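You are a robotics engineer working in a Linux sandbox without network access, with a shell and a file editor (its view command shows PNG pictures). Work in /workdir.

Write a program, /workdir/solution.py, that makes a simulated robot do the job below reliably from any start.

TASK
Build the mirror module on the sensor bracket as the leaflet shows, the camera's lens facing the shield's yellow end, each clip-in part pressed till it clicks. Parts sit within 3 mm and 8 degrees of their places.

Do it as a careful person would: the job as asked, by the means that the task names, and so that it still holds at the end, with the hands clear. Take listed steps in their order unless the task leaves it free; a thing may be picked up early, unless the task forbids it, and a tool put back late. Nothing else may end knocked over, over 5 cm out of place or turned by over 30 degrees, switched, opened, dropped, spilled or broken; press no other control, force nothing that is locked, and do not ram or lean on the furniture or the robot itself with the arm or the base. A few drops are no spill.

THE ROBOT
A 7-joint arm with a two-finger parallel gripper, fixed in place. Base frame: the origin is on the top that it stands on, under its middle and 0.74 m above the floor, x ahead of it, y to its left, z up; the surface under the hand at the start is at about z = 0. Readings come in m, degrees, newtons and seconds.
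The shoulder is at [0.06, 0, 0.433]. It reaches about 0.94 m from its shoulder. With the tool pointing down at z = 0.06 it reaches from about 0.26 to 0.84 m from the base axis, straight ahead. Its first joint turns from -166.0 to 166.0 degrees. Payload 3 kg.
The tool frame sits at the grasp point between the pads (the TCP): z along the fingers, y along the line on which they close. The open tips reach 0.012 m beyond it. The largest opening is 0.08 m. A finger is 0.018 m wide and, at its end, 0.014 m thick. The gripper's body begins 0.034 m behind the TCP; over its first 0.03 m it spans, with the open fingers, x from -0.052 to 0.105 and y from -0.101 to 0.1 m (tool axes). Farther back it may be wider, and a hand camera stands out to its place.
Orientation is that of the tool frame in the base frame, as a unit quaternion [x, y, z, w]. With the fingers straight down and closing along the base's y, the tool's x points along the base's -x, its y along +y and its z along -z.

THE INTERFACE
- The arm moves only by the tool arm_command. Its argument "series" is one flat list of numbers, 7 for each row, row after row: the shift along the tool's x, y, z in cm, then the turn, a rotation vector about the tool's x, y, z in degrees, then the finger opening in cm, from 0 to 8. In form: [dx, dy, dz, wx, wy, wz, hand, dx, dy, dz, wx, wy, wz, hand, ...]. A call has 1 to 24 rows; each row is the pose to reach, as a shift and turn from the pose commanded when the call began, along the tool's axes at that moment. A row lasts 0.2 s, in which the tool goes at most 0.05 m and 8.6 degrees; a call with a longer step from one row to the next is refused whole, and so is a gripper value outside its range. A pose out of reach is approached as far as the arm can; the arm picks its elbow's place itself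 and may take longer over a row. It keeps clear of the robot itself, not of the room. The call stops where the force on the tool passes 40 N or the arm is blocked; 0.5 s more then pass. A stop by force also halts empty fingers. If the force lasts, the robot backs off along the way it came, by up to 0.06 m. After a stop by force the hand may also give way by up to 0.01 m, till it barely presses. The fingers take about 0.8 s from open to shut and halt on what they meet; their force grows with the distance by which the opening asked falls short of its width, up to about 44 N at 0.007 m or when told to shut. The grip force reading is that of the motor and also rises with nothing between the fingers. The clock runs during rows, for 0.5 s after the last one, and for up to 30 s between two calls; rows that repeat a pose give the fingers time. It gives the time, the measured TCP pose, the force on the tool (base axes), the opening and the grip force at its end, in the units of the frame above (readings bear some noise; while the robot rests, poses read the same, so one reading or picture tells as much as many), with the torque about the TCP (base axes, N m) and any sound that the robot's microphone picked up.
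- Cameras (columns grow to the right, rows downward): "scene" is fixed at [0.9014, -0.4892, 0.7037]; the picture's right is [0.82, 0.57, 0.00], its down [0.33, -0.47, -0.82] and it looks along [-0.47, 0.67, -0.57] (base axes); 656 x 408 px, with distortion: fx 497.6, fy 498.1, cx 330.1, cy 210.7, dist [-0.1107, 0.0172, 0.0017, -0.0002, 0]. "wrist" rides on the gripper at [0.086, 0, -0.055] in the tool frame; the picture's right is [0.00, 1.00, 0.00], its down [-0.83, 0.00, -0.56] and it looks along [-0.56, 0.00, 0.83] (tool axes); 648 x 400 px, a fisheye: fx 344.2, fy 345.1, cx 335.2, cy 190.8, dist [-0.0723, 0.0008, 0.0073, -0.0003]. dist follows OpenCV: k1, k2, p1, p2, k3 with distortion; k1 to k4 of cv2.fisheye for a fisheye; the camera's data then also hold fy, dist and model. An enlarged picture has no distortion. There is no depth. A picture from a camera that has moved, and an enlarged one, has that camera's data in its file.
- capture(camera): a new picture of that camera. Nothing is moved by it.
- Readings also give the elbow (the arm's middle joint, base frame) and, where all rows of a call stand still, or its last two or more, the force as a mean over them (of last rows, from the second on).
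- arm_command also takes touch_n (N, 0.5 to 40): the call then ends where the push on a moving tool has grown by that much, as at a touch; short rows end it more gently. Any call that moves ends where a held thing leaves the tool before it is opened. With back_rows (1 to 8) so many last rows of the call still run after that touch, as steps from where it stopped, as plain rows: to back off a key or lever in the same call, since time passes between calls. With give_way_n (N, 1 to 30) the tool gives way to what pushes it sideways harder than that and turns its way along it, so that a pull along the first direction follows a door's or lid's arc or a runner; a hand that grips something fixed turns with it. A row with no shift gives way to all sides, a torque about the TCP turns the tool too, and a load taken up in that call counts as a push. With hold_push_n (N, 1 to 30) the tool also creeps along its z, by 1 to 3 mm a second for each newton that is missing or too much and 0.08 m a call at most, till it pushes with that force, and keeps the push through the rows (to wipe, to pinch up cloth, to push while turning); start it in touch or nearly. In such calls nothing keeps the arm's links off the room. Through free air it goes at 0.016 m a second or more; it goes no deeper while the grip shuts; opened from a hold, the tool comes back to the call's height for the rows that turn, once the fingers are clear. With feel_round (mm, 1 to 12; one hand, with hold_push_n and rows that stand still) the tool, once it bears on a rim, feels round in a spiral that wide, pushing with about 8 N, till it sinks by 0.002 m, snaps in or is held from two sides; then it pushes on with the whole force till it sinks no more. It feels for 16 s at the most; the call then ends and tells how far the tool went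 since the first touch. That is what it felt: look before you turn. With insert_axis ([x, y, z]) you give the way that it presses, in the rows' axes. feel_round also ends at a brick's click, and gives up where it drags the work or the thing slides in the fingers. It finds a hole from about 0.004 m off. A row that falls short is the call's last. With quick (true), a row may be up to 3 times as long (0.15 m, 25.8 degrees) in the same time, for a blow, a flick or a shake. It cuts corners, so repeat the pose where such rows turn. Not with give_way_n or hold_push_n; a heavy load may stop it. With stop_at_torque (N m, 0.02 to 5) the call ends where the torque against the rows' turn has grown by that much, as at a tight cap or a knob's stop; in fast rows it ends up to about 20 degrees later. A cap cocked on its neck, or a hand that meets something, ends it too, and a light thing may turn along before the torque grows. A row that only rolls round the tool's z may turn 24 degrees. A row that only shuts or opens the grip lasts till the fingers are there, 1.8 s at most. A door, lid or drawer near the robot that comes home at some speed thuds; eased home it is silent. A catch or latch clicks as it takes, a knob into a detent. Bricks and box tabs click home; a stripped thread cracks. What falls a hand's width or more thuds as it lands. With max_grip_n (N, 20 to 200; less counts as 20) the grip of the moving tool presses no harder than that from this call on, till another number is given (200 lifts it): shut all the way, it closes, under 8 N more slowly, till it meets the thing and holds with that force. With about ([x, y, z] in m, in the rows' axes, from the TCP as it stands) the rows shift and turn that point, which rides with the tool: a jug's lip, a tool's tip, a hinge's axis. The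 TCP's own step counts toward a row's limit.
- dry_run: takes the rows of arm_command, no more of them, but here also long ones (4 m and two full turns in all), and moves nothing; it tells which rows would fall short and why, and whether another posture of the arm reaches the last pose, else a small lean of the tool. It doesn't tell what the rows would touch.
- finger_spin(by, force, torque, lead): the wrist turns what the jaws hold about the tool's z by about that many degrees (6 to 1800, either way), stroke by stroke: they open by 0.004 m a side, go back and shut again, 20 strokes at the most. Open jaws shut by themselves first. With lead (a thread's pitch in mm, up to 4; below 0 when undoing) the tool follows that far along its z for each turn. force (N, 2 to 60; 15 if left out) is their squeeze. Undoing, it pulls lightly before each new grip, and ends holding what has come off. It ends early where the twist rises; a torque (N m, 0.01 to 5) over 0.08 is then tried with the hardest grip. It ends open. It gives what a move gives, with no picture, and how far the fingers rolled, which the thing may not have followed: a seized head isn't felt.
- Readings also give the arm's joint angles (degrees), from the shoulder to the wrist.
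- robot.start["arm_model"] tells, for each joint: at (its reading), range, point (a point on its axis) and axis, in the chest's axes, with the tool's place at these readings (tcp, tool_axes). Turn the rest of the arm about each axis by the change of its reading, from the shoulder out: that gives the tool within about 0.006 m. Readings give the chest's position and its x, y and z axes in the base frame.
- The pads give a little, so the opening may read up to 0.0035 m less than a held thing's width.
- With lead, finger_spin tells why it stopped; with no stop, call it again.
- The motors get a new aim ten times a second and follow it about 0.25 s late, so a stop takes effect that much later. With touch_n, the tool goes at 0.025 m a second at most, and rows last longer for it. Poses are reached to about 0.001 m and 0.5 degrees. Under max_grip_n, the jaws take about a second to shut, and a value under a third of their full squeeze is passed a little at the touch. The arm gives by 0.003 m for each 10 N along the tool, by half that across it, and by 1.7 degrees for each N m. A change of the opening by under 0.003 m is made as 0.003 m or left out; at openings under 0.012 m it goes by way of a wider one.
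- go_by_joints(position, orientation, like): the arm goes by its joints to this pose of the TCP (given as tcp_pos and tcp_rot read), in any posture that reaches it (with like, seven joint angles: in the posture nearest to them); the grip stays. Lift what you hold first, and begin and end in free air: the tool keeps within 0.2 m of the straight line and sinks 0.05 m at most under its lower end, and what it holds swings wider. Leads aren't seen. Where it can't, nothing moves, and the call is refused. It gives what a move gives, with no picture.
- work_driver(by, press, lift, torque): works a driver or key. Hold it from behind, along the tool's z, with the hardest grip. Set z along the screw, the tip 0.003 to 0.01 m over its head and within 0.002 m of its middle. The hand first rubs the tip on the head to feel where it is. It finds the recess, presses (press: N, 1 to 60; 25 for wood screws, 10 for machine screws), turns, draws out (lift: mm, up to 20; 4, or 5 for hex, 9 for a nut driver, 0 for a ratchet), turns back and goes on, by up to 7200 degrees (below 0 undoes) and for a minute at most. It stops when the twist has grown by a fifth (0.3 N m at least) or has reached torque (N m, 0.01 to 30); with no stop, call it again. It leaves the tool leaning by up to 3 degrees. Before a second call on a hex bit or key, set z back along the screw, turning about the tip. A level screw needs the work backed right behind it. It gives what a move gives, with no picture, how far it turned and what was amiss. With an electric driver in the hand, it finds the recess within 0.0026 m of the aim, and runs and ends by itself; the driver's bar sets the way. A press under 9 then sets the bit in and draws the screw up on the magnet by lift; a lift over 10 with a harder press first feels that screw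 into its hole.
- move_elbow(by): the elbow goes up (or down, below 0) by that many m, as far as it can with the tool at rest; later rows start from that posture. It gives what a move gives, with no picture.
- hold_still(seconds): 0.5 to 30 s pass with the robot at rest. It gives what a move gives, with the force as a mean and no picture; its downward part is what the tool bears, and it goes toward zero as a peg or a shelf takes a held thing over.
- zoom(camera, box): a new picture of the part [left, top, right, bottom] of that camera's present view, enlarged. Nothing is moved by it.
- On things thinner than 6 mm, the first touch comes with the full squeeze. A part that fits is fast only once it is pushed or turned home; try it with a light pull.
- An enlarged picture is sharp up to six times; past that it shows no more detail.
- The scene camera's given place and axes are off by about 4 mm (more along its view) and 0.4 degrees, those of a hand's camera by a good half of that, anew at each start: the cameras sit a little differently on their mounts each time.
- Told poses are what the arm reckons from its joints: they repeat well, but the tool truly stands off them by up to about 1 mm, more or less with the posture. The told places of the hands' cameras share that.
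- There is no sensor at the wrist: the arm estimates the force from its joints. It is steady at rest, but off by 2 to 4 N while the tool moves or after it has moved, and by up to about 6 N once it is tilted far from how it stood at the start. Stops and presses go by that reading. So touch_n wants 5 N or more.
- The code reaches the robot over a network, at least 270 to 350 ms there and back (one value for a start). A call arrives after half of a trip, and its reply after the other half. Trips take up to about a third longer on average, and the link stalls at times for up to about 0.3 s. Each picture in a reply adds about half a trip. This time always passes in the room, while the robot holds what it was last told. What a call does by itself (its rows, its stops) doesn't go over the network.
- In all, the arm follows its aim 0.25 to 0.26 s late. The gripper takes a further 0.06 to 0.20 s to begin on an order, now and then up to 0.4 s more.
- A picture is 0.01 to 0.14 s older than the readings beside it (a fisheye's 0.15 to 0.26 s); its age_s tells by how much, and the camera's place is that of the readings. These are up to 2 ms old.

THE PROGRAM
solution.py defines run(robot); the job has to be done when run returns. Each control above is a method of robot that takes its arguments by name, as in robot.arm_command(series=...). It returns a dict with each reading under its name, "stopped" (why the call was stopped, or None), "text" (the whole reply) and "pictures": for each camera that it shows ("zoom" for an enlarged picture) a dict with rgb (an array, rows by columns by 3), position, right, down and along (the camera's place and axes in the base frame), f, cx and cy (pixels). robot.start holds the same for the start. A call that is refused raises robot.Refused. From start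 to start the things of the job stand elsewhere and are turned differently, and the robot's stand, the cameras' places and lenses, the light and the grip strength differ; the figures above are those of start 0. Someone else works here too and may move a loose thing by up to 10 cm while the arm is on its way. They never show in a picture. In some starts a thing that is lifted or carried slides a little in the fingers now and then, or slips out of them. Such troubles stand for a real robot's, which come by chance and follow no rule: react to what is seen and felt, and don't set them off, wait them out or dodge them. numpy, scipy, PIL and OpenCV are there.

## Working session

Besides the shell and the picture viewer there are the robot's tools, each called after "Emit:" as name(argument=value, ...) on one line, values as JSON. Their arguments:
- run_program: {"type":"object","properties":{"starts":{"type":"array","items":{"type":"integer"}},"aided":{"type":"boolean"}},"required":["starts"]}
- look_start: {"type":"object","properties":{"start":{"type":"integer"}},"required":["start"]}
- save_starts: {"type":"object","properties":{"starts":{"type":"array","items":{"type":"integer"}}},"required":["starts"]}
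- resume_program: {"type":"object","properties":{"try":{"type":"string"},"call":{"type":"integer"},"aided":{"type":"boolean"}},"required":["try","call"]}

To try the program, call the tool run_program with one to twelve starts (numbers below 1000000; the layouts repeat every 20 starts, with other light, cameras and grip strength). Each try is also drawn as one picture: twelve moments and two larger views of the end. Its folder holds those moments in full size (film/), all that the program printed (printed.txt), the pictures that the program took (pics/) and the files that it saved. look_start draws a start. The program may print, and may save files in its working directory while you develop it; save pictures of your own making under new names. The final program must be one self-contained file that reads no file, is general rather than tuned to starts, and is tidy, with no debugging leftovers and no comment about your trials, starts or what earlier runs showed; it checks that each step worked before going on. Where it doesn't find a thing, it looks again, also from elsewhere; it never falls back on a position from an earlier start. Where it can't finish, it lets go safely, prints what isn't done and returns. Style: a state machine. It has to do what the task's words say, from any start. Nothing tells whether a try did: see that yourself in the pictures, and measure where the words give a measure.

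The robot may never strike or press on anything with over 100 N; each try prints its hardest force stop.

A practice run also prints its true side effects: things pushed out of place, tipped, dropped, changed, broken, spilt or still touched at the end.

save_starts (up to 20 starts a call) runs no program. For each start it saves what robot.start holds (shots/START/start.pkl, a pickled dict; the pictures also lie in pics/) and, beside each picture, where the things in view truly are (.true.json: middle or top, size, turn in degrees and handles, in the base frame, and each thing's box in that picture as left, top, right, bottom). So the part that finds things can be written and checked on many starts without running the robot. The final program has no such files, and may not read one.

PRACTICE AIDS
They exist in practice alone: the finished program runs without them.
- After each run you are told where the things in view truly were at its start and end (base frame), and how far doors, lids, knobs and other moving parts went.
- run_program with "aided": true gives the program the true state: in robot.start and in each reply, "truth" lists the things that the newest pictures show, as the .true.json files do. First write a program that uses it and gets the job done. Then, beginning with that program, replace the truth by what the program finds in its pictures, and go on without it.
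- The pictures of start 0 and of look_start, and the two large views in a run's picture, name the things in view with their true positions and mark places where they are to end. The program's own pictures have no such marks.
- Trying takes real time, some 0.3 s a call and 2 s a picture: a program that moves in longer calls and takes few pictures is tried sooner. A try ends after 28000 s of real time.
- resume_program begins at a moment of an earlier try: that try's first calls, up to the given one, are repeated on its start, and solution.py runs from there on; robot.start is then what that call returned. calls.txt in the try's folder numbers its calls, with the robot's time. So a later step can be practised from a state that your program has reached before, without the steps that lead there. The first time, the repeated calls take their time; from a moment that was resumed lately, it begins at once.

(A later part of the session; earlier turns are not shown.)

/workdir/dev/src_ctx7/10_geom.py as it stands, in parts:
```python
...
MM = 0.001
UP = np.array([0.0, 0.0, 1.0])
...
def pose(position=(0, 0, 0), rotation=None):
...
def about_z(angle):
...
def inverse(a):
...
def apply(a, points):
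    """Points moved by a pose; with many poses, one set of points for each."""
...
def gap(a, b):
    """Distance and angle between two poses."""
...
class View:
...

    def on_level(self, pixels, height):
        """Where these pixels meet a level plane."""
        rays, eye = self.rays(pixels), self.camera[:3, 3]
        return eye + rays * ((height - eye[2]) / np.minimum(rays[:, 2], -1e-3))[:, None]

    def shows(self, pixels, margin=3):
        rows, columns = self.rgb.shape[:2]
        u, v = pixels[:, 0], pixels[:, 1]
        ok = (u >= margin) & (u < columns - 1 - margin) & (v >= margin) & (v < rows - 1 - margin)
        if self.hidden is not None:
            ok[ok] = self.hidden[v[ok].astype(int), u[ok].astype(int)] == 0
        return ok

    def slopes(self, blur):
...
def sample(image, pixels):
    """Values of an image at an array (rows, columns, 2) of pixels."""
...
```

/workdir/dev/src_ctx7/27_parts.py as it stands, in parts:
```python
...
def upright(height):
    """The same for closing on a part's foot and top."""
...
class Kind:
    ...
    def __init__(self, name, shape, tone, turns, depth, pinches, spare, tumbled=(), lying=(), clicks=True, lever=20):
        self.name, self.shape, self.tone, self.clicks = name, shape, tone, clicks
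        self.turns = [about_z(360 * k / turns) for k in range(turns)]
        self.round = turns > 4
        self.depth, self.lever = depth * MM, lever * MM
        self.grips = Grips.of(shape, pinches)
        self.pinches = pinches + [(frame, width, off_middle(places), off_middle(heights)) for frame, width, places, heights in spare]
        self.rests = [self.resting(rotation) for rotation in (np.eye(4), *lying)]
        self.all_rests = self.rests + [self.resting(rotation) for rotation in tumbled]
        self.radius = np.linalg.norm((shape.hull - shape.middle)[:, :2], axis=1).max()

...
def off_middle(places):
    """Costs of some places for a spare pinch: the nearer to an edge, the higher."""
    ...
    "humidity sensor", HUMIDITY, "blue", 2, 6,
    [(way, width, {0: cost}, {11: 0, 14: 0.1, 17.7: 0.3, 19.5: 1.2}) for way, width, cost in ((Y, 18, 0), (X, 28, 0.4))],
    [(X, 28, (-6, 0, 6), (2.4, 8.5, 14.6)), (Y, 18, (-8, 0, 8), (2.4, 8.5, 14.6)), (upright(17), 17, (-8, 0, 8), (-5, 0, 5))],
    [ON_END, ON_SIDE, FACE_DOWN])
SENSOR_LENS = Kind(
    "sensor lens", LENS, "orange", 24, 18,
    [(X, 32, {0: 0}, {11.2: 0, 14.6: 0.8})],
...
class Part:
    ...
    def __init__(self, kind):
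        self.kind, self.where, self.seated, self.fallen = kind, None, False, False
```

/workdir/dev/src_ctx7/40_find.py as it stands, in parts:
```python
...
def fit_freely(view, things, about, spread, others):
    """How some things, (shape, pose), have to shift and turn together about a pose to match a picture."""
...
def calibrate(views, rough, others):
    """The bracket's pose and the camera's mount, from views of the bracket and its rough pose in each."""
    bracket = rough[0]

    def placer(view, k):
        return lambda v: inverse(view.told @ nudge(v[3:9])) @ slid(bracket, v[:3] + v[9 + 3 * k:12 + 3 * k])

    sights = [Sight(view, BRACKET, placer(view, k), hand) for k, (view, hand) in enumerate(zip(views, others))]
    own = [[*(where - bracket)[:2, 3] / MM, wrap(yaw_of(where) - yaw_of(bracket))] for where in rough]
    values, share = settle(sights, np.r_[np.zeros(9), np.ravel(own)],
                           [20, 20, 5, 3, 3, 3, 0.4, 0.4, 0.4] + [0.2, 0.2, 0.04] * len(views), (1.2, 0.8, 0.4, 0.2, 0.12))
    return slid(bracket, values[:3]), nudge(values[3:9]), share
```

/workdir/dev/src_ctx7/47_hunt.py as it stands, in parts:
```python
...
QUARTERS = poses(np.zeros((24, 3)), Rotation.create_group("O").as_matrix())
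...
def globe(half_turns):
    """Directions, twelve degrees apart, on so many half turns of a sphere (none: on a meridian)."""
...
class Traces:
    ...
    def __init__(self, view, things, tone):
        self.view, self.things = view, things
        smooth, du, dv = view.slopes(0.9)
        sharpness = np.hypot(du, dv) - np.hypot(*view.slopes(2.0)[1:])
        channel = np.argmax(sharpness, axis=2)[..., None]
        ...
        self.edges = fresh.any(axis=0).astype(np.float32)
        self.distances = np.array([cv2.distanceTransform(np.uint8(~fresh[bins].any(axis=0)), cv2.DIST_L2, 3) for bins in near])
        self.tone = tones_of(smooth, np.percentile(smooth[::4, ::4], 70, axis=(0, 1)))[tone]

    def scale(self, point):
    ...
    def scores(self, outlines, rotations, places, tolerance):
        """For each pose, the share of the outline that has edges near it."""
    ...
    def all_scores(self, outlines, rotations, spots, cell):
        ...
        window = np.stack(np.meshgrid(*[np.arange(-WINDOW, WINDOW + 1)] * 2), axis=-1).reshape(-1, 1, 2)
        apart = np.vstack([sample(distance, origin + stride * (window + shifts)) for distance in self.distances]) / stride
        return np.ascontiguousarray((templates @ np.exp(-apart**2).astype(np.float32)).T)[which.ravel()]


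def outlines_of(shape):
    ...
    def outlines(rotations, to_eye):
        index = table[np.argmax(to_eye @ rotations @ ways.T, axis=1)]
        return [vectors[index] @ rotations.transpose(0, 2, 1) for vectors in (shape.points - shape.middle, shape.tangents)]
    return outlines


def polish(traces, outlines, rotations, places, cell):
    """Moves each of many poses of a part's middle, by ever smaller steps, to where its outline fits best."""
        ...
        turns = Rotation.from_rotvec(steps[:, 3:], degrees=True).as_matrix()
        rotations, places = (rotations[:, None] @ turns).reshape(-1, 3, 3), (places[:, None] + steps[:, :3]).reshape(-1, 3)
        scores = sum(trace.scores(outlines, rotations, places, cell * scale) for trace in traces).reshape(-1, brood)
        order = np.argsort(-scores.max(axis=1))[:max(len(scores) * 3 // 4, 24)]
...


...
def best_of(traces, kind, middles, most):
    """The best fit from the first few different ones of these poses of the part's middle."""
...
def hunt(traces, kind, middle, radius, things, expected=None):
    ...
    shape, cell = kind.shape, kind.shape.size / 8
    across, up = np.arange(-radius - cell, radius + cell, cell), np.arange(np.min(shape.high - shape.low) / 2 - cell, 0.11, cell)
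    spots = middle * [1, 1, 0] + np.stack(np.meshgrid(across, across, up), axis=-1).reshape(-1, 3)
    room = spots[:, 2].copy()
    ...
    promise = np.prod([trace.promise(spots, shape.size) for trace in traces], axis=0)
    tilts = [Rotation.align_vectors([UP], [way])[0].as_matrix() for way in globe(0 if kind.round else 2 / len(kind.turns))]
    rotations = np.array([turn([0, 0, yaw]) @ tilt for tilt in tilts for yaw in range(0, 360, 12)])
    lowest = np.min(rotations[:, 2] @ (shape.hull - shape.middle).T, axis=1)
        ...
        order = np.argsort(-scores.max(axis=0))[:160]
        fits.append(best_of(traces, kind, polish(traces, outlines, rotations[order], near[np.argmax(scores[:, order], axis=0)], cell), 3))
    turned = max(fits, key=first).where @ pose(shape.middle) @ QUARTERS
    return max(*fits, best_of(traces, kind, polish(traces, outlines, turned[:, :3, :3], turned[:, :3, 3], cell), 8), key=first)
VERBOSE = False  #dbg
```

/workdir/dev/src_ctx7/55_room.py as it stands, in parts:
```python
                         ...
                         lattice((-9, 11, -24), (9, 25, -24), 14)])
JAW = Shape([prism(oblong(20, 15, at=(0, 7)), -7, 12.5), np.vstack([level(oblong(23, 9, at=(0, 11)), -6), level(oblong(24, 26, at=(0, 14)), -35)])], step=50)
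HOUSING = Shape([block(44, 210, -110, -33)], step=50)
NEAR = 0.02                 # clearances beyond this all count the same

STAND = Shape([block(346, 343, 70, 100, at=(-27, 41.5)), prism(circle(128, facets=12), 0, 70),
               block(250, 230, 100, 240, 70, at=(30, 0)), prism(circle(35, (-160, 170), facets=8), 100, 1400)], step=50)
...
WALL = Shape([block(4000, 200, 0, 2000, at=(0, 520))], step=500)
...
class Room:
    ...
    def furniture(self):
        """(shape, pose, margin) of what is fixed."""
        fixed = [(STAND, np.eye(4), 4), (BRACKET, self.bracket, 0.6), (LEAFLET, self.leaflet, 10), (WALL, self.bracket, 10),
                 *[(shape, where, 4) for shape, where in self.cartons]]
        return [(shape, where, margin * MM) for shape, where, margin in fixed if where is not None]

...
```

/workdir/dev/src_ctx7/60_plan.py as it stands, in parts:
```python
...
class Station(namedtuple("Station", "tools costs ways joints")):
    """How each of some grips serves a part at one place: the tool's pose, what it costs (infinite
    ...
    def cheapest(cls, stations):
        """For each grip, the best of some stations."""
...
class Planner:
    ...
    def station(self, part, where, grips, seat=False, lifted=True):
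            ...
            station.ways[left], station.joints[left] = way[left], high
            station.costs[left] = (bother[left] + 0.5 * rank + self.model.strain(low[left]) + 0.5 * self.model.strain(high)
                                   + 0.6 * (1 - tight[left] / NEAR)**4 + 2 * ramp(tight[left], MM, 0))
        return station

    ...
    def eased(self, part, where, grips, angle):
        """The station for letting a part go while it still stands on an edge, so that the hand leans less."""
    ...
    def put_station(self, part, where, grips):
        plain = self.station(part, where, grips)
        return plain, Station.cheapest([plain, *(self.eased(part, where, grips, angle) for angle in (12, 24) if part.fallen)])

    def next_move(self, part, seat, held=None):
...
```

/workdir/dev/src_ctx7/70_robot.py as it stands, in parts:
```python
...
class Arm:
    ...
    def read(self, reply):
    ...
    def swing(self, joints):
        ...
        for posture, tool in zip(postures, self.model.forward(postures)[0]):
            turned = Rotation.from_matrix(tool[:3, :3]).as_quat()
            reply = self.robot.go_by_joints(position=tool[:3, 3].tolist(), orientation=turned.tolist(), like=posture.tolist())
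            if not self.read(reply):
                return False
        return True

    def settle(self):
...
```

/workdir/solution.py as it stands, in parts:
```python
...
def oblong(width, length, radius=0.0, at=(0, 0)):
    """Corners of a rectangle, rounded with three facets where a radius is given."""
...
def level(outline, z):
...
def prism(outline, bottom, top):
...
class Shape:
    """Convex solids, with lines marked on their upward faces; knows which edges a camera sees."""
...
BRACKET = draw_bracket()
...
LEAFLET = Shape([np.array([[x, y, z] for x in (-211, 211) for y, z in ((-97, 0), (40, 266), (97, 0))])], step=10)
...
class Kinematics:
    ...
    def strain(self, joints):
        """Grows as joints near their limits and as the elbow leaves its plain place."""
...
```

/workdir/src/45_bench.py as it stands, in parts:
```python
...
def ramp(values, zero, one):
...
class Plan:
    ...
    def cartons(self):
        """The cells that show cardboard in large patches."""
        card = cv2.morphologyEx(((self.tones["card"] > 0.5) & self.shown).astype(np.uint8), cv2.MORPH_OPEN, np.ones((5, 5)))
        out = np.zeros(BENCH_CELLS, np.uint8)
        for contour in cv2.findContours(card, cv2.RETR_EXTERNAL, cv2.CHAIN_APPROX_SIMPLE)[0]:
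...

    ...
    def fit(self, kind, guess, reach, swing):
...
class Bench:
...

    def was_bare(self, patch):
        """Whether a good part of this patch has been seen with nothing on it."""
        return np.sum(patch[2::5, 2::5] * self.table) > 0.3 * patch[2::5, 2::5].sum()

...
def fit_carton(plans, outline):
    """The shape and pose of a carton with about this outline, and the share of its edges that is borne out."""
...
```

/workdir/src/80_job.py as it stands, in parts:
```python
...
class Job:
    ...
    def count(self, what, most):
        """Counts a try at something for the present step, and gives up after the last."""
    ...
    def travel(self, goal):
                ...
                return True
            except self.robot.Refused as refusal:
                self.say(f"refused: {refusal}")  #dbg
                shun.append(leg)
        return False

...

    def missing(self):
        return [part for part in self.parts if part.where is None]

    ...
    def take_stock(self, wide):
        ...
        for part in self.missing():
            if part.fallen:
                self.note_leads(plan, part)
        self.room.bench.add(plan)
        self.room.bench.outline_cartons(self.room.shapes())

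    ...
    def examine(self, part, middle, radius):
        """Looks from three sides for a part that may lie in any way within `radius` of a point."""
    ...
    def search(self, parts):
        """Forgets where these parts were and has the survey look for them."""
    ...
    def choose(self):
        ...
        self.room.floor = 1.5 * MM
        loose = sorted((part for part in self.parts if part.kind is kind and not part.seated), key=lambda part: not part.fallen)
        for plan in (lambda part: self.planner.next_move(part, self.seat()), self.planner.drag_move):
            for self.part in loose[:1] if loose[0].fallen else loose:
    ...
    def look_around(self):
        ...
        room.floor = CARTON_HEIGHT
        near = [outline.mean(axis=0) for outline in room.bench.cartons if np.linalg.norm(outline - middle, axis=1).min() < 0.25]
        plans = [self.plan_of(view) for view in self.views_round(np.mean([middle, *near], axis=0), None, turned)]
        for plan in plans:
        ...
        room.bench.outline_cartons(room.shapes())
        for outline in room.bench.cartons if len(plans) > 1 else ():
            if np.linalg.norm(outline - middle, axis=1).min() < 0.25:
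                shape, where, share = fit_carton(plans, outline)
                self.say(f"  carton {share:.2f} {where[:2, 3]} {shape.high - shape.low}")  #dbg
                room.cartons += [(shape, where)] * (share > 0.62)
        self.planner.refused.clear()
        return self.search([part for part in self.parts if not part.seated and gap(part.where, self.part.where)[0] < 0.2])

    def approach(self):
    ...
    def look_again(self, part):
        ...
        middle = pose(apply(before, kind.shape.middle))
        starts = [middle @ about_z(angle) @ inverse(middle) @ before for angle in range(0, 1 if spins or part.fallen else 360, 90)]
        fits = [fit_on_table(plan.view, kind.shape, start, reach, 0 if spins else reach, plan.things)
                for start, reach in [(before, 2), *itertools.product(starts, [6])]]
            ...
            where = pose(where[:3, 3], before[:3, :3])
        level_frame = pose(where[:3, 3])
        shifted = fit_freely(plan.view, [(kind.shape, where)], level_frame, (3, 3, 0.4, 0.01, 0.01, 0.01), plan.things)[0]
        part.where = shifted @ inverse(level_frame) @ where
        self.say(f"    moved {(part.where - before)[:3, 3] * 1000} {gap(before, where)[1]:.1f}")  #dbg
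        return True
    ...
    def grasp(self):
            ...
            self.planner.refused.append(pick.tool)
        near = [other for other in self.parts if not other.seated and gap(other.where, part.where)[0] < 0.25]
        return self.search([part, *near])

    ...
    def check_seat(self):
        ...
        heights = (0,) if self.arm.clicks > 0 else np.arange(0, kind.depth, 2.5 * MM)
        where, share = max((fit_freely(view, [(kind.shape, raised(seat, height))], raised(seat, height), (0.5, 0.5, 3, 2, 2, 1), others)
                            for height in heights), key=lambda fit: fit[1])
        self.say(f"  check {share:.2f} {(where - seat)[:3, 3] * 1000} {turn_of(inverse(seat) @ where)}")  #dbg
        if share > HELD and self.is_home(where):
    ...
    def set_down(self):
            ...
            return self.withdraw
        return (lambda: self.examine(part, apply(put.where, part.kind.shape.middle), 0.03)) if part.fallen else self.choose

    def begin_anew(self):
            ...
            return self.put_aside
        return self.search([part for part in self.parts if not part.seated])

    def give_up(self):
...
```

```bash
cd /workdir; cp -r src dev/src_ctx8; cat > /tmp/ed.py <<'EOF'
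import re
def sub(fn, old, new):
    s = open('src/'+fn).read()
    assert s.count(old) == 1, (fn, old, s.count(old))
    open('src/'+fn,'w').write(s.replace(old, new))

sub('10_geom.py', '''    def on_level(self, pixels, height):
        """Where these pixels meet a level plane."""
        rays, eye = self.rays(pixels), self.camera[:3, 3]
        return eye + rays * ((height - eye[2]) / np.minimum(rays[:, 2], -1e-3))[:, None]

''', '')
sub('27_parts.py', '''        self.pinches = pinches + [(frame, width, off_middle(places), off_middle(heights)) for frame, width, places, heights in spare]
''', '''        self.pinches = pinches + [(frame, width, off_middle(places), off_middle(heights))
                                  for frame, width, places, heights in spare]
''')
sub('27_parts.py', '''    [(way, width, {0: cost}, {11: 0, 14: 0.1, 17.7: 0.3, 19.5: 1.2}) for way, width, cost in ((Y, 18, 0), (X, 28, 0.4))],
    [(X, 28, (-6, 0, 6), (2.4, 8.5, 14.6)), (Y, 18, (-8, 0, 8), (2.4, 8.5, 14.6)), (upright(17), 17, (-8, 0, 8), (-5, 0, 5))],
''', '''    [(way, width, {0: cost}, {11: 0, 14: 0.1, 17.7: 0.3, 19.5: 1.2})
     for way, width, cost in ((Y, 18, 0), (X, 28, 0.4))],
    [(X, 28, (-6, 0, 6), (2.4, 8.5, 14.6)), (Y, 18, (-8, 0, 8), (2.4, 8.5, 14.6)),
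     (upright(17), 17, (-8, 0, 8), (-5, 0, 5))],
''')
sub('40_find.py', '''    values, share = settle(sights, np.r_[np.zeros(9), np.ravel(own)],
                           [20, 20, 5, 3, 3, 3, 0.4, 0.4, 0.4] + [0.2, 0.2, 0.04] * len(views), (1.2, 0.8, 0.4, 0.2, 0.12))
''', '''    spread = [20, 20, 5, 3, 3, 3, 0.4, 0.4, 0.4] + [0.2, 0.2, 0.04] * len(views)
    values, share = settle(sights, np.r_[np.zeros(9), np.ravel(own)], spread, (1.2, 0.8, 0.4, 0.2, 0.12))
''')
sub('45_bench.py', '''        card = cv2.morphologyEx(((self.tones["card"] > 0.5) & self.shown).astype(np.uint8), cv2.MORPH_OPEN, np.ones((5, 5)))
''', '''        card = ((self.tones["card"] > 0.5) & self.shown).astype(np.uint8)
        card = cv2.morphologyEx(card, cv2.MORPH_OPEN, np.ones((5, 5)))
''')
sub('47_hunt.py', '''        self.distances = np.array([cv2.distanceTransform(np.uint8(~fresh[bins].any(axis=0)), cv2.DIST_L2, 3) for bins in near])
''', '''        self.distances = np.array([cv2.distanceTransform(np.uint8(~fresh[bins].any(axis=0)), cv2.DIST_L2, 3)
                                   for bins in near])
''')
sub('47_hunt.py', '''        apart = np.vstack([sample(distance, origin + stride * (window + shifts)) for distance in self.distances]) / stride
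        return np.ascontiguousarray((templates @ np.exp(-apart**2).astype(np.float32)).T)[which.ravel()]
''', '''        apart = np.vstack([sample(distance, origin + stride * (window + shifts)) for distance in self.distances])
        return np.ascontiguousarray((templates @ np.exp(-(apart / stride)**2).astype(np.float32)).T)[which.ravel()]
''')
sub('47_hunt.py', '''        return [vectors[index] @ rotations.transpose(0, 2, 1) for vectors in (shape.points - shape.middle, shape.tangents)]
''', '''        return [vectors[index] @ rotations.transpose(0, 2, 1)
                for vectors in (shape.points - shape.middle, shape.tangents)]
''')
sub('47_hunt.py', '''        rotations, places = (rotations[:, None] @ turns).reshape(-1, 3, 3), (places[:, None] + steps[:, :3]).reshape(-1, 3)
''', '''        rotations = (rotations[:, None] @ turns).reshape(-1, 3, 3)
        places = (places[:, None] + steps[:, :3]).reshape(-1, 3)
''')
sub('47_hunt.py', '''    across, up = np.arange(-radius - cell, radius + cell, cell), np.arange(np.min(shape.high - shape.low) / 2 - cell, 0.11, cell)
''', '''    across = np.arange(-radius - cell, radius + cell, cell)
    up = np.arange(np.min(shape.high - shape.low) / 2 - cell, 0.11, cell)
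''')
sub('47_hunt.py', '''    tilts = [Rotation.align_vectors([UP], [way])[0].as_matrix() for way in globe(0 if kind.round else 2 / len(kind.turns))]
''', '''    ways = globe(0 if kind.round else 2 / len(kind.turns))
    tilts = [Rotation.align_vectors([UP], [way])[0].as_matrix() for way in ways]
''')
sub('47_hunt.py', '''        fits.append(best_of(traces, kind, polish(traces, outlines, rotations[order], near[np.argmax(scores[:, order], axis=0)], cell), 3))
    turned = max(fits, key=first).where @ pose(shape.middle) @ QUARTERS
    return max(*fits, best_of(traces, kind, polish(traces, outlines, turned[:, :3, :3], turned[:, :3, 3], cell), 8), key=first)
''', '''        places = near[np.argmax(scores[:, order], axis=0)]
        fits.append(best_of(traces, kind, polish(traces, outlines, rotations[order], places, cell), 3))
    turned = max(fits, key=first).where @ pose(shape.middle) @ QUARTERS
    fits.append(best_of(traces, kind, polish(traces, outlines, turned[:, :3, :3], turned[:, :3, 3], cell), 8))
    return max(fits, key=first)
''')
sub('55_room.py', '''JAW = Shape([prism(oblong(20, 15, at=(0, 7)), -7, 12.5), np.vstack([level(oblong(23, 9, at=(0, 11)), -6), level(oblong(24, 26, at=(0, 14)), -35)])], step=50)
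''', '''JAW = Shape([prism(oblong(20, 15, at=(0, 7)), -7, 12.5),
             np.vstack([level(oblong(23, 9, at=(0, 11)), -6), level(oblong(24, 26, at=(0, 14)), -35)])], step=50)
''')
sub('55_room.py', '''        fixed = [(STAND, np.eye(4), 4), (BRACKET, self.bracket, 0.6), (LEAFLET, self.leaflet, 10), (WALL, self.bracket, 10),
                 *[(shape, where, 4) for shape, where in self.cartons]]
''', '''        fixed = [(STAND, np.eye(4), 4), (BRACKET, self.bracket, 0.6), (LEAFLET, self.leaflet, 10),
                 (WALL, self.bracket, 10), *[(shape, where, 4) for shape, where in self.cartons]]
''')
sub('60_plan.py', '''            station.costs[left] = (bother[left] + 0.5 * rank + self.model.strain(low[left]) + 0.5 * self.model.strain(high)
                                   + 0.6 * (1 - tight[left] / NEAR)**4 + 2 * ramp(tight[left], MM, 0))
''', '''            strain = self.model.strain(low[left]) + 0.5 * self.model.strain(high)
            cramp = 0.6 * (1 - tight[left] / NEAR)**4 + 2 * ramp(tight[left], MM, 0)
            station.costs[left] = bother[left] + 0.5 * rank + strain + cramp
''')
sub('60_plan.py', '''        return plain, Station.cheapest([plain, *(self.eased(part, where, grips, angle) for angle in (12, 24) if part.fallen)])
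''', '''        eased = [self.eased(part, where, grips, angle) for angle in (12, 24) if part.fallen]
        return plain, Station.cheapest([plain, *eased])
''')
sub('70_robot.py', '''            turned = Rotation.from_matrix(tool[:3, :3]).as_quat()
            reply = self.robot.go_by_joints(position=tool[:3, 3].tolist(), orientation=turned.tolist(), like=posture.tolist())
            if not self.read(reply):
''', '''            position, orientation = tool[:3, 3].tolist(), Rotation.from_matrix(tool[:3, :3]).as_quat().tolist()
            if not self.read(self.robot.go_by_joints(position=position, orientation=orientation, like=posture.tolist())):
''')
sub('80_job.py', '''        loose = sorted((part for part in self.parts if part.kind is kind and not part.seated), key=lambda part: not part.fallen)
''', '''        loose = sorted((part for part in self.loose() if part.kind is kind), key=lambda part: not part.fallen)
''')
sub('80_job.py', '''    def missing(self):
''', '''    def loose(self):
        return [part for part in self.parts if not part.seated]

    def missing(self):
''')
sub('80_job.py', '''        near = [outline.mean(axis=0) for outline in room.bench.cartons if np.linalg.norm(outline - middle, axis=1).min() < 0.25]
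''', '''        near = [outline.mean(axis=0) for outline in room.bench.cartons_near(middle)]
''')
sub('80_job.py', '''        for outline in room.bench.cartons if len(plans) > 1 else ():
            if np.linalg.norm(outline - middle, axis=1).min() < 0.25:
                shape, where, share = fit_carton(plans, outline)
                self.say(f"  carton {share:.2f} {where[:2, 3]} {shape.high - shape.low}")  #dbg
                room.cartons += [(shape, where)] * (share > 0.62)
        self.planner.refused.clear()
        return self.search([part for part in self.parts if not part.seated and gap(part.where, self.part.where)[0] < 0.2])
''', '''        for outline in room.bench.cartons_near(middle) if len(plans) > 1 else ():
            shape, where, share = fit_carton(plans, outline)
            self.say(f"  carton {share:.2f} {where[:2, 3]} {shape.high - shape.low}")  #dbg
            if share > 0.62:
                room.cartons.append((shape, where))
        self.planner.refused.clear()
        return self.search([part for part in self.loose() if gap(part.where, self.part.where)[0] < 0.2])
''')
sub('45_bench.py', '''    def was_bare(self, patch):
''', '''    def cartons_near(self, point):
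        return [outline for outline in self.cartons if np.linalg.norm(outline - point, axis=1).min() < 0.25]

    def was_bare(self, patch):
''')
sub('80_job.py', '''        starts = [middle @ about_z(angle) @ inverse(middle) @ before for angle in range(0, 1 if spins or part.fallen else 360, 90)]
''', '''        angles = [0] if spins or part.fallen else [0, 90, 180, 270]
        starts = [middle @ about_z(angle) @ inverse(middle) @ before for angle in angles]
''')
sub('80_job.py', '''        level_frame = pose(where[:3, 3])
        shifted = fit_freely(plan.view, [(kind.shape, where)], level_frame, (3, 3, 0.4, 0.01, 0.01, 0.01), plan.things)[0]
        part.where = shifted @ inverse(level_frame) @ where
''', '''        foot, spread = pose(where[:3, 3]), (3, 3, 0.4, 0.01, 0.01, 0.01)
        shifted, _ = fit_freely(plan.view, [(kind.shape, where)], foot, spread, plan.things)
        part.where = shifted @ inverse(foot) @ where
''')
sub('80_job.py', '''        near = [other for other in self.parts if not other.seated and gap(other.where, part.where)[0] < 0.25]
''', '''        near = [other for other in self.loose() if gap(other.where, part.where)[0] < 0.25]
''')
sub('80_job.py', '''        where, share = max((fit_freely(view, [(kind.shape, raised(seat, height))], raised(seat, height), (0.5, 0.5, 3, 2, 2, 1), others)
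                            for height in heights), key=lambda fit: fit[1])
''', '''        fits = [fit_freely(view, [(kind.shape, guess)], guess, (0.5, 0.5, 3, 2, 2, 1), others)
                for guess in (raised(seat, height) for height in heights)]
        where, share = max(fits, key=lambda fit: fit[1])
''')
sub('80_job.py', '''        return (lambda: self.examine(part, apply(put.where, part.kind.shape.middle), 0.03)) if part.fallen else self.choose
''', '''        if part.fallen:
            return lambda: self.examine(part, apply(put.where, part.kind.shape.middle), 0.03)
        return self.choose
''')
sub('80_job.py', '''        return self.search([part for part in self.parts if not part.seated])
''', '''        return self.search(self.loose())
''')
sub('80_job.py', '''            except self.robot.Refused as refusal:
                self.say(f"refused: {refusal}")  #dbg
''', '''            except self.robot.Refused:
                self.say(f"refused: {_tb.format_exc().splitlines()[-1]}")  #dbg
''')
sub('27_parts.py', '''        self.kind, self.where, self.seated, self.fallen = kind, None, False, False
''', '''        self.kind, self.where, self.seated, self.fallen = kind, None, False, False

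''')
EOF
python3 /tmp/ed.py; cat dev/final.sh dev/build.sh dev/sum.sh; dev/final.sh; python3 dev/lint.py; grep -n "\.rays(\|def rays\|hidden\b" solution.py
```

```text
#!/bin/bash
# final.sh: the tidy build
cd /workdir && cat src/*.py | grep -v '#dbg$' > solution.py && python3 -m py_compile solution.py && wc -l solution.py
#!/bin/bash
# build.sh [extra file]: src/*.py (+ an experiment that redefines run) -> solution.py
cd /workdir && cat src/*.py $1 > solution.py && python3 -m py_compile solution.py && wc -l solution.py
#!/bin/bash
# sum.sh RUN: the notable lines of each log
for d in /workdir/runs/$(printf %03d $1)_*; do echo "--- ${d##*_} $(tail -1 $d/printed.txt)"; grep -h "LOST\|B frame\|TRUE\|failed\|refused\|Stuck\|Error\|40 N\|out of reach\|heard\|w 0 lean" $d/log.txt | cut -c1-${2:-130} | head -${3:-12}; done
2379 solution.py
unused method View rays
1777 121 if not self.read(self.robot.go_by_joints(position=position, orientation=orientation, like=posture.to
119:        self.hidden = None
143:    def rays(self, pixels):
157:        if self.hidden is not None:
158:            ok[ok] = self.hidden[v[ok].astype(int), u[ok].astype(int)] == 0
909:        hidden = self.shadow(kind.shape, where) > 0
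910:        whole = hidden.any() and self.framed[hidden].mean() > 0.6 and self.shown[hidden].mean() > 0.45
```

```bash
cd /workdir; grep -ln "\.rays(\|on_level\|\.hidden" dev/*.py; cat > /tmp/ed2.py <<'EOF'
exec(open('/tmp/ed.py').read().split("sub('10_geom.py'")[0])
s = open('src/10_geom.py').read()
a = s.index('    def rays(self, pixels):'); b = s.index('    def shows(self')
open('src/10_geom.py','w').write(s[:a]+s[b:])
sub('10_geom.py', '''        self.hidden = None
''', '')
sub('10_geom.py', '''        ok = (u >= margin) & (u < columns - 1 - margin) & (v >= margin) & (v < rows - 1 - margin)
        if self.hidden is not None:
            ok[ok] = self.hidden[v[ok].astype(int), u[ok].astype(int)] == 0
        return ok
''', '''        return (u >= margin) & (u < columns - 1 - margin) & (v >= margin) & (v < rows - 1 - margin)
''')
sub('70_robot.py', '''            position, orientation = tool[:3, 3].tolist(), Rotation.from_matrix(tool[:3, :3]).as_quat().tolist()
            if not self.read(self.robot.go_by_joints(position=position, orientation=orientation, like=posture.tolist())):
''', '''            position, turned = tool[:3, 3].tolist(), Rotation.from_matrix(tool[:3, :3]).as_quat().tolist()
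            if not self.read(self.robot.go_by_joints(position=position, orientation=turned, like=posture.tolist())):
''')
EOF
python3 /tmp/ed2.py; dev/final.sh; python3 dev/lint.py; cat dev/log.py; dev/build.sh dev/log.py
```

```text
dev/t1.py
2365 solution.py


import traceback as _tb, pickle as _pk, os as _os
_log = open("log.txt", "w")
_read = Arm.read
def _read2(self, reply):
    self.t = reply["t"]
    for l in reply["text"].splitlines():
        if l.startswith(("out of", "stopped")) and "changed by as much" not in l or l.startswith("heard") and (LOUD or l.count("snap") != l.count(",") + 1):
            _log.write(f"      [{self.t:.0f}] {l[:170]}\n")
    before = getattr(self, "tool", None)
    out = _read(self, reply)
    if before is not None and _last[0] == "hold_still" and gap(before, self.tool)[0] > 0.0015: _log.write(f"      [{self.t:.0f}] settled {_last[0]} {gap(before, self.tool)[0] * 1000:.1f}\n")
    return out
_last = [None]; LOUD = False
Arm.read = _read2
def _say(self, text):
    _log.write(f"{self.arm.t:4.0f} {text}\n"); _log.flush()
Job.say = _say
np.set_printoptions(precision=2, suppress=True, linewidth=170)
class _Robot:
    def __init__(s, r): s.watch, s.seen = None, 0; s.r, s.n, s.start, s.Refused = r, 0, r.start, r.Refused
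    def __getattr__(s, k):
        f = getattr(s.r, k)
        def g(**a):
            s.n += 1; _last[0] = k
            r = f(**a)
            for t in (r.get("truth") or []) if s.watch and r.get("pictures") else ():
                if t["name"] == s.watch: _log.write(f"      TRUE {t['name']} {t['centre']} yaw {t['yaw']} tilt {t['tilt']} z {t['foot_top_z']}\n"); s.seen += 1
            if s.seen: s.watch, s.seen = None, 0
            return r
        return g
_snaps = []
def _snap(job, tag, **more):
    b = job.room.bench
    _snaps.append(dict(tag=tag, call=job.robot.n, t=job.arm.t, step=job.step, bracket=job.room.bracket, leaflet=job.room.leaflet, floor=job.room.floor,
        parts=[(p.where, p.seated) for p in job.parts], fallen=[p.fallen for p in job.parts], mount=job.eyes.mount, place=job.eyes.place, joints=job.arm.joints, opening=job.arm.opening,
        bench=b and (np.packbits(b.table), np.packbits(b.card), b.to_carton.astype(np.float16)), in_hand=job.in_hand, refused=list(job.planner.refused),
        cartons=[(c.high-c.low,w) for c,w in job.room.cartons], part=job.part and job.parts.index(job.part), **more))
    _pk.dump(dict(start={k: v for k, v in job.robot.start.items() if k not in ("pictures", "truth")}, lens={k: v for k, v in job.robot.start["pictures"]["wrist"].items() if k != "rgb"}, snaps=_snaps), open("snaps.pk", "wb"))
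_choose, _travel = Job.choose, Job.travel
def _choose2(self):
    _snap(self, "choose"); self.say(f"-- snap {len(_snaps) - 1} call {self.robot.n}")
    return _choose(self)
def _travel2(self, goal):
    ok = _travel(self, goal)
    if not ok: _snap(self, "travel", goal=goal); self.say(f"   NO ROUTE snap {len(_snaps) - 1}")
    return ok
Job.choose, Job.travel = _choose2, _travel2
_lost = Job.lost
def _lost2(self):
    _snap(self, "lost")
    self.say(f"  in B frame {apply(inverse(self.room.bracket), self.arm.tool[:3, 3])} from {gap(self.arm.tool, self.move.pick.tool)[0] if self.move.pick else -1:.3f} to {gap(self.arm.tool, self.move.put.tool)[0]:.3f} call {self.robot.n}")
    return _lost(self)
Job.lost = _lost2
_examine = Job.examine
def _examine2(self, part, middle, radius):
    self.robot.watch, self.robot.seen = part.kind.name, 0; _snap(self, "examine", middle=middle, radius=radius, which=self.parts.index(part)); self.say(f"  -- examine snap {len(_snaps) - 1} call {self.robot.n}")
    return _examine(self, part, middle, radius)
Job.examine = _examine2
_on_hand, _told = Eyes.on_hand, {}
def _on_hand2(self, picture):
    v = _on_hand(self, picture); _told[tuple(np.round([*picture["position"], *picture["along"]], 4))] = v.told[:3, 3]; _pk.dump(_told, open("told.pk", "wb"))
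    return v
Eyes.on_hand = _on_hand2
def _restore(job, s):
    job.step, job.room.bracket, job.room.leaflet, job.room.floor = s["step"], s["bracket"], s["leaflet"], s["floor"]
    for p, (w, seated) in zip(job.parts, s["parts"]): p.where, p.seated = w, seated
    job.eyes.mount, job.eyes.place, job.arm.opening, job.in_hand = s["mount"], s["place"], s["opening"], s["in_hand"]
    for p, f in zip(job.parts, s.get("fallen", ())): p.fallen = f
    job.planner.refused = list(s["refused"]); job.part = None if s["part"] is None else job.parts[s["part"]]
    if s["bench"]:
        b = job.room.bench = Bench(s["bracket"])
        b.table, b.card = (np.unpackbits(a)[:b.table.size].reshape(b.table.shape) > 0 for a in s["bench"][:2]); job.room.cartons = [(Shape([block(*d[:2]/MM, 0, d[2]/MM)], step=10), w) for d, w in s.get('cartons', ())]; b.outline_cartons(job.room.shapes())
RESUME = None
def run(robot):
    robot = _Robot(robot)
    if RESUME:
        d = RESUME_DATA; robot.start = {**d["start"], **robot.start, "pictures": {"wrist": {**d["lens"], "rgb": np.zeros((400, 648, 3), np.uint8)}}}
    job = Job(robot)
    if RESUME:
        _restore(job, d["snap"]); robot.n = d["snap"]["call"]; job.find_bracket = job.choose
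    try:
        job.run()
    except Exception:
        _log.write(_tb.format_exc()); print(_tb.format_exc().splitlines()[-1])
    print("step", job.step)
    _log.flush()
2483 solution.py
```

Emit:
run_program(starts=[60,61,62,63,64,65,66,67,68,69])

```text
start 60: the program ran to its end; ended at 662 s after 322 calls; force stops 0; side effects: none; picture: runs/034_start60/film.png
truly, at the start (base frame, m): sensor lens middle [0.592, -0.004, 0.006], turned 158.0 degrees; glare shield middle [0.208, 0.146, 0.011], turned -179.0 degrees; lane camera middle [0.329, 0.084, 0.011], turned 33.0 degrees; light sensor middle [0.623, 0.239, 0.008], turned -10.0 degrees; humidity sensor middle [0.65, 0.139, 0.009], turned -119.0 degrees; sensor cover middle [0.198, 0.287, 0.018], turned -71.0 degrees; sensor cover middle [0.024, 0.38, 0.018], turned 3.0 degrees; mirror stem middle [0.542, 0.148, 0.012], turned 114.0 degrees; mirror head middle [0.675, 0.349, 0.013], turned -170.0 degrees; leaflet middle [0.442, 0.594, 0.133], turned -4.0 degrees; primer swab carton middle [-0.14, 0.58, 0.055], turned 2.0 degrees
truly, at the end (base frame, m): sensor cover middle [0.397, 0.3, 0.04], turned 0.0 degrees; sensor cover middle [0.483, 0.3, 0.04], turned 0.0 degrees; mirror stem middle [0.44, 0.203, 0.053], turned 0.0 degrees; mirror head middle [0.44, 0.203, 0.087], turned -180.0 degrees; leaflet middle [0.442, 0.594, 0.133], turned -4.0 degrees
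The mirror module is built.
step 9

start 61: the program ran to its end; ended at 625 s after 297 calls; force stops 0; side effects: none; picture: runs/034_start61/film.png
truly, at the start (base frame, m): sensor lens middle [0.6, -0.231, 0.006], turned -44.0 degrees; glare shield middle [0.467, -0.325, 0.011], turned -113.0 degrees; lane camera middle [0.284, -0.095, 0.011], turned 2.0 degrees; light sensor middle [0.655, -0.406, 0.008], turned 114.0 degrees; humidity sensor middle [0.524, -0.407, 0.009], turned 56.0 degrees; sensor cover middle [0.329, 0.034, 0.018], turned -43.0 degrees; sensor cover middle [0.211, 0.177, 0.018], turned -124.0 degrees; mirror stem middle [0.669, -0.202, 0.012], turned -114.0 degrees; mirror head middle [0.627, -0.515, 0.013], turned 133.0 degrees; leaflet middle [0.732, 0.016, 0.133], turned -36.0 degrees
truly, at the end (base frame, m): sensor cover middle [0.554, -0.129, 0.04], turned -45.0 degrees; sensor cover middle [0.493, -0.069, 0.04], turned -45.0 degrees; mirror stem middle [0.455, -0.168, 0.053], turned -45.0 degrees; mirror head middle [0.455, -0.168, 0.087], turned 135.0 degrees; leaflet middle [0.732, 0.016, 0.133], turned -36.0 degrees
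The mirror module is built.
step 9

start 62: the program ran to its end; ended at 572 s after 279 calls; force stops 0; side effects: none; picture: runs/034_start62/film.png
truly, at the start (base frame, m): sensor lens middle [0.643, -0.516, 0.006], turned 90.0 degrees; glare shield middle [0.309, -0.169, 0.011], turned 13.0 degrees; lane camera middle [0.339, 0.099, 0.011], turned 9.0 degrees; light sensor middle [0.659, -0.139, 0.008], turned -48.0 degrees; humidity sensor middle [0.782, -0.104, 0.009], turned 46.0 degrees; sensor cover middle [0.225, 0.014, 0.018], turned -56.0 degrees; sensor cover middle [0.226, 0.267, 0.018], turned -66.0 degrees; mirror stem middle [0.582, -0.204, 0.012], turned -83.0 degrees; mirror head middle [0.598, -0.399, 0.013], turned 53.0 degrees
truly, at the end (base frame, m): sensor cover middle [0.422, 0.002, 0.04], turned 135.0 degrees; sensor cover middle [0.483, -0.059, 0.04], turned 135.0 degrees; mirror stem middle [0.384, -0.097, 0.053], turned -45.0 degrees; mirror head middle [0.384, -0.097, 0.087], turned 135.0 degrees; leaflet middle [0.638, 0.172, 0.133], turned -63.0 degrees
The mirror module is built.
step 9

start 63: the program ran to its end; ended at 727 s after 358 calls; force stops 0; side effects: none; picture: runs/034_start63/film.png
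truly, at the start (base frame, m): sensor lens middle [0.598, 0.223, 0.006], turned -17.0 degrees; glare shield middle [0.276, 0.294, 0.011], turned -80.0 degrees; lane camera middle [0.274, 0.172, 0.011], turned -18.0 degrees; light sensor middle [0.375, 0.092, 0.008], turned -28.0 degrees; humidity sensor middle [0.871, 0.112, 0.009], turned -113.0 degrees; sensor cover middle [0.187, 0.254, 0.018], turned 7.0 degrees; sensor cover middle [0.127, 0.416, 0.018], turned 168.0 degrees; mirror stem middle [0.557, 0.052, 0.012], turned -68.0 degrees; mirror head middle [0.723, 0.356, 0.013], turned -172.0 degrees
truly, at the end (base frame, m): sensor cover middle [0.483, 0.3, 0.04], turned 0.0 degrees; sensor cover middle [0.397, 0.3, 0.04], turned 0.0 degrees; mirror head middle [0.44, 0.203, 0.087], turned 0.0 degrees; leaflet middle [0.461, 0.564, 0.133], turned 7.0 degrees
The mirror module is built.
step 9

start 64: the program ran to its end; ended at 609 s after 293 calls; force stops 0; side effects: none; picture: runs/034_start64/film.png
truly, at the start (base frame, m): sensor lens middle [0.669, -0.187, 0.006], turned 129.0 degrees; glare shield middle [0.332, 0.079, 0.011], turned 151.0 degrees; lane camera middle [0.325, -0.276, 0.011], turned 178.0 degrees; light sensor middle [0.521, -0.384, 0.008], turned 164.0 degrees; humidity sensor middle [0.647, -0.479, 0.009], turned -49.0 degrees; sensor cover middle [0.255, -0.047, 0.018], turned -130.0 degrees; sensor cover middle [0.222, 0.11, 0.018], turned -67.0 degrees; mirror stem middle [0.608, -0.569, 0.012], turned -50.0 degrees; mirror head middle [0.785, -0.299, 0.013], turned 121.0 degrees
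truly, at the end (base frame, m): sensor cover middle [0.493, -0.069, 0.04], turned -45.0 degrees; sensor cover middle [0.554, -0.129, 0.04], turned -45.0 degrees; mirror stem middle [0.454, -0.168, 0.053], turned -45.0 degrees; mirror head middle [0.454, -0.168, 0.088], turned -45.0 degrees; leaflet middle [0.673, 0.127, 0.133], turned -47.0 degrees
The mirror module is built.
step 9

start 65: the program ran to its end; ended at 665 s after 323 calls; force stops 0; side effects: none; picture: runs/034_start65/film.png
truly, at the start (base frame, m): sensor lens middle [0.789, 0.088, 0.006], turned 39.0 degrees; glare shield middle [0.302, 0.036, 0.011], turned 133.0 degrees; lane camera middle [0.39, 0.081, 0.011], turned 170.0 degrees; light sensor middle [0.707, 0.08, 0.008], turned 72.0 degrees; humidity sensor middle [0.501, 0.122, 0.009], turned 40.0 degrees; sensor cover middle [0.232, 0.221, 0.018], turned 13.0 degrees; sensor cover middle [0.053, 0.412, 0.018], turned 131.0 degrees; mirror stem middle [0.6, 0.401, 0.012], turned 59.0 degrees; mirror head middle [0.662, 0.266, 0.013], turned -178.0 degrees
truly, at the end (base frame, m): sensor cover middle [0.483, 0.3, 0.04], turned -180.0 degrees; sensor cover middle [0.397, 0.3, 0.04], turned 0.0 degrees; mirror head middle [0.44, 0.203, 0.087], turned -180.0 degrees; leaflet middle [0.49, 0.597, 0.133], turned 3.0 degrees
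The mirror module is built.
step 9

start 66: the program ran to its end; ended at 686 s after 332 calls; force stops 0; side effects: none; picture: runs/034_start66/film.png
truly, at the start (base frame, m): sensor lens middle [0.849, 0.133, 0.006], turned 36.0 degrees; glare shield middle [0.427, 0.084, 0.011], turned 53.0 degrees; lane camera middle [0.302, 0.021, 0.011], turned -68.0 degrees; light sensor middle [0.637, 0.009, 0.008], turned -26.0 degrees; humidity sensor middle [0.489, 0.079, 0.009], turned -106.0 degrees; sensor cover middle [0.163, 0.242, 0.018], turned 2.0 degrees; sensor cover middle [0.157, 0.444, 0.018], turned 30.0 degrees; mirror stem middle [0.635, 0.23, 0.012], turned 135.0 degrees; mirror head middle [0.83, 0.289, 0.013], turned -46.0 degrees; leaflet middle [0.492, 0.541, 0.133], turned 5.0 degrees
truly, at the end (base frame, m): sensor cover middle [0.397, 0.3, 0.04], turned 0.0 degrees; sensor cover middle [0.483, 0.3, 0.04], turned 0.0 degrees; mirror stem middle [0.44, 0.203, 0.053], turned 0.0 degrees; mirror head middle [0.44, 0.203, 0.087], turned 0.0 degrees; leaflet middle [0.492, 0.541, 0.133], turned 5.0 degrees
The mirror module is built.
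step 9

start 67: the program ran to its end; ended at 569 s after 277 calls; force stops 0; side effects: none; picture: runs/034_start67/film.png
truly, at the start (base frame, m): sensor lens middle [0.709, 0.075, 0.006], turned 124.0 degrees; glare shield middle [0.229, 0.304, 0.011], turned 71.0 degrees; lane camera middle [0.425, 0.094, 0.011], turned 145.0 degrees; light sensor middle [0.572, 0.233, 0.008], turned 56.0 degrees; humidity sensor middle [0.463, 0.003, 0.009], turned -1.0 degrees; sensor cover middle [0.273, 0.052, 0.018], turned 10.0 degrees; sensor cover middle [0.066, 0.322, 0.018], turned 31.0 degrees; mirror stem middle [0.642, 0.146, 0.012], turned 81.0 degrees; mirror head middle [0.722, 0.263, 0.013], turned 25.0 degrees; leaflet middle [0.503, 0.563, 0.133], turned -11.0 degrees
truly, at the end (base frame, m): sensor cover middle [0.483, 0.3, 0.04], turned 0.0 degrees; sensor cover middle [0.397, 0.3, 0.04], turned 0.0 degrees; mirror stem middle [0.44, 0.203, 0.053], turned 0.0 degrees; mirror head middle [0.44, 0.203, 0.087], turned 180.0 degrees; leaflet middle [0.503, 0.563, 0.133], turned -11.0 degrees
The mirror module is built.
step 9

start 68: the program ran to its end; ended at 637 s after 317 calls; force stops 0; side effects: none; picture: runs/034_start68/film.png
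truly, at the start (base frame, m): sensor lens middle [0.638, 0.242, 0.006], turned -117.0 degrees; glare shield middle [0.302, 0.094, 0.011], turned 7.0 degrees; lane camera middle [0.471, 0.121, 0.011], turned 126.0 degrees; light sensor middle [0.593, 0.4, 0.008], turned -37.0 degrees; humidity sensor middle [0.632, 0.179, 0.009], turned -6.0 degrees; sensor cover middle [0.207, 0.195, 0.018], turned 0.0 degrees; sensor cover middle [0.215, 0.379, 0.018], turned -119.0 degrees; mirror stem middle [0.746, 0.144, 0.012], turned -86.0 degrees; mirror head middle [0.763, 0.299, 0.013], turned -88.0 degrees; leaflet middle [0.433, 0.59, 0.133], turned -11.0 degrees; lens tissue carton middle [-0.14, 0.33, 0.033], turned -4.0 degrees; primer swab carton middle [-0.14, 0.58, 0.055], turned 2.0 degrees
truly, at the end (base frame, m): sensor cover middle [0.483, 0.3, 0.04], turned 0.0 degrees; sensor cover middle [0.397, 0.3, 0.04], turned -180.0 degrees; mirror stem middle [0.44, 0.203, 0.053], turned -180.0 degrees; mirror head middle [0.44, 0.203, 0.087], turned 180.0 degrees; leaflet middle [0.433, 0.59, 0.133], turned -11.0 degrees
The mirror module is built.
step 9

start 69: the program ran to its end; ended at 663 s after 294 calls; force stops 0; side effects: none; picture: runs/034_start69/film.png
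truly, at the start (base frame, m): sensor lens middle [0.618, 0.268, 0.006], turned 50.0 degrees; glare shield middle [0.26, 0.305, 0.011], turned 84.0 degrees; lane camera middle [0.283, 0.211, 0.011], turned 25.0 degrees; light sensor middle [0.82, 0.262, 0.008], turned -7.0 degrees; humidity sensor middle [0.648, 0.133, 0.009], turned 89.0 degrees; sensor cover middle [0.167, 0.214, 0.018], turned -4.0 degrees; mirror stem middle [0.776, 0.167, 0.012], turned 152.0 degrees; mirror head middle [0.783, 0.346, 0.013], turned -180.0 degrees
truly, at the end (base frame, m): light sensor middle [0.483, 0.323, 0.042], turned -123.0 degrees; humidity sensor middle [0.483, 0.267, 0.031], turned 0.0 degrees; sensor cover middle [0.171, 0.274, 0.018], turned -4.0 degrees; sensor cover middle [0.397, 0.3, 0.04], turned 0.0 degrees; mirror stem middle [0.776, 0.167, 0.012], turned 152.0 degrees; mirror head middle [0.783, 0.346, 0.013], turned -180.0 degrees; lens tissue carton middle [-0.14, 0.33, 0.033], turned -4.0 degrees; leaflet middle [0.462, 0.509, 0.133], turned -6.0 degrees; primer swab carton middle [-0.14, 0.58, 0.055], turned 2.0 degrees
Not fitted: sensor cover, mirror stem, mirror head (too many tries to carry).
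step 6
```

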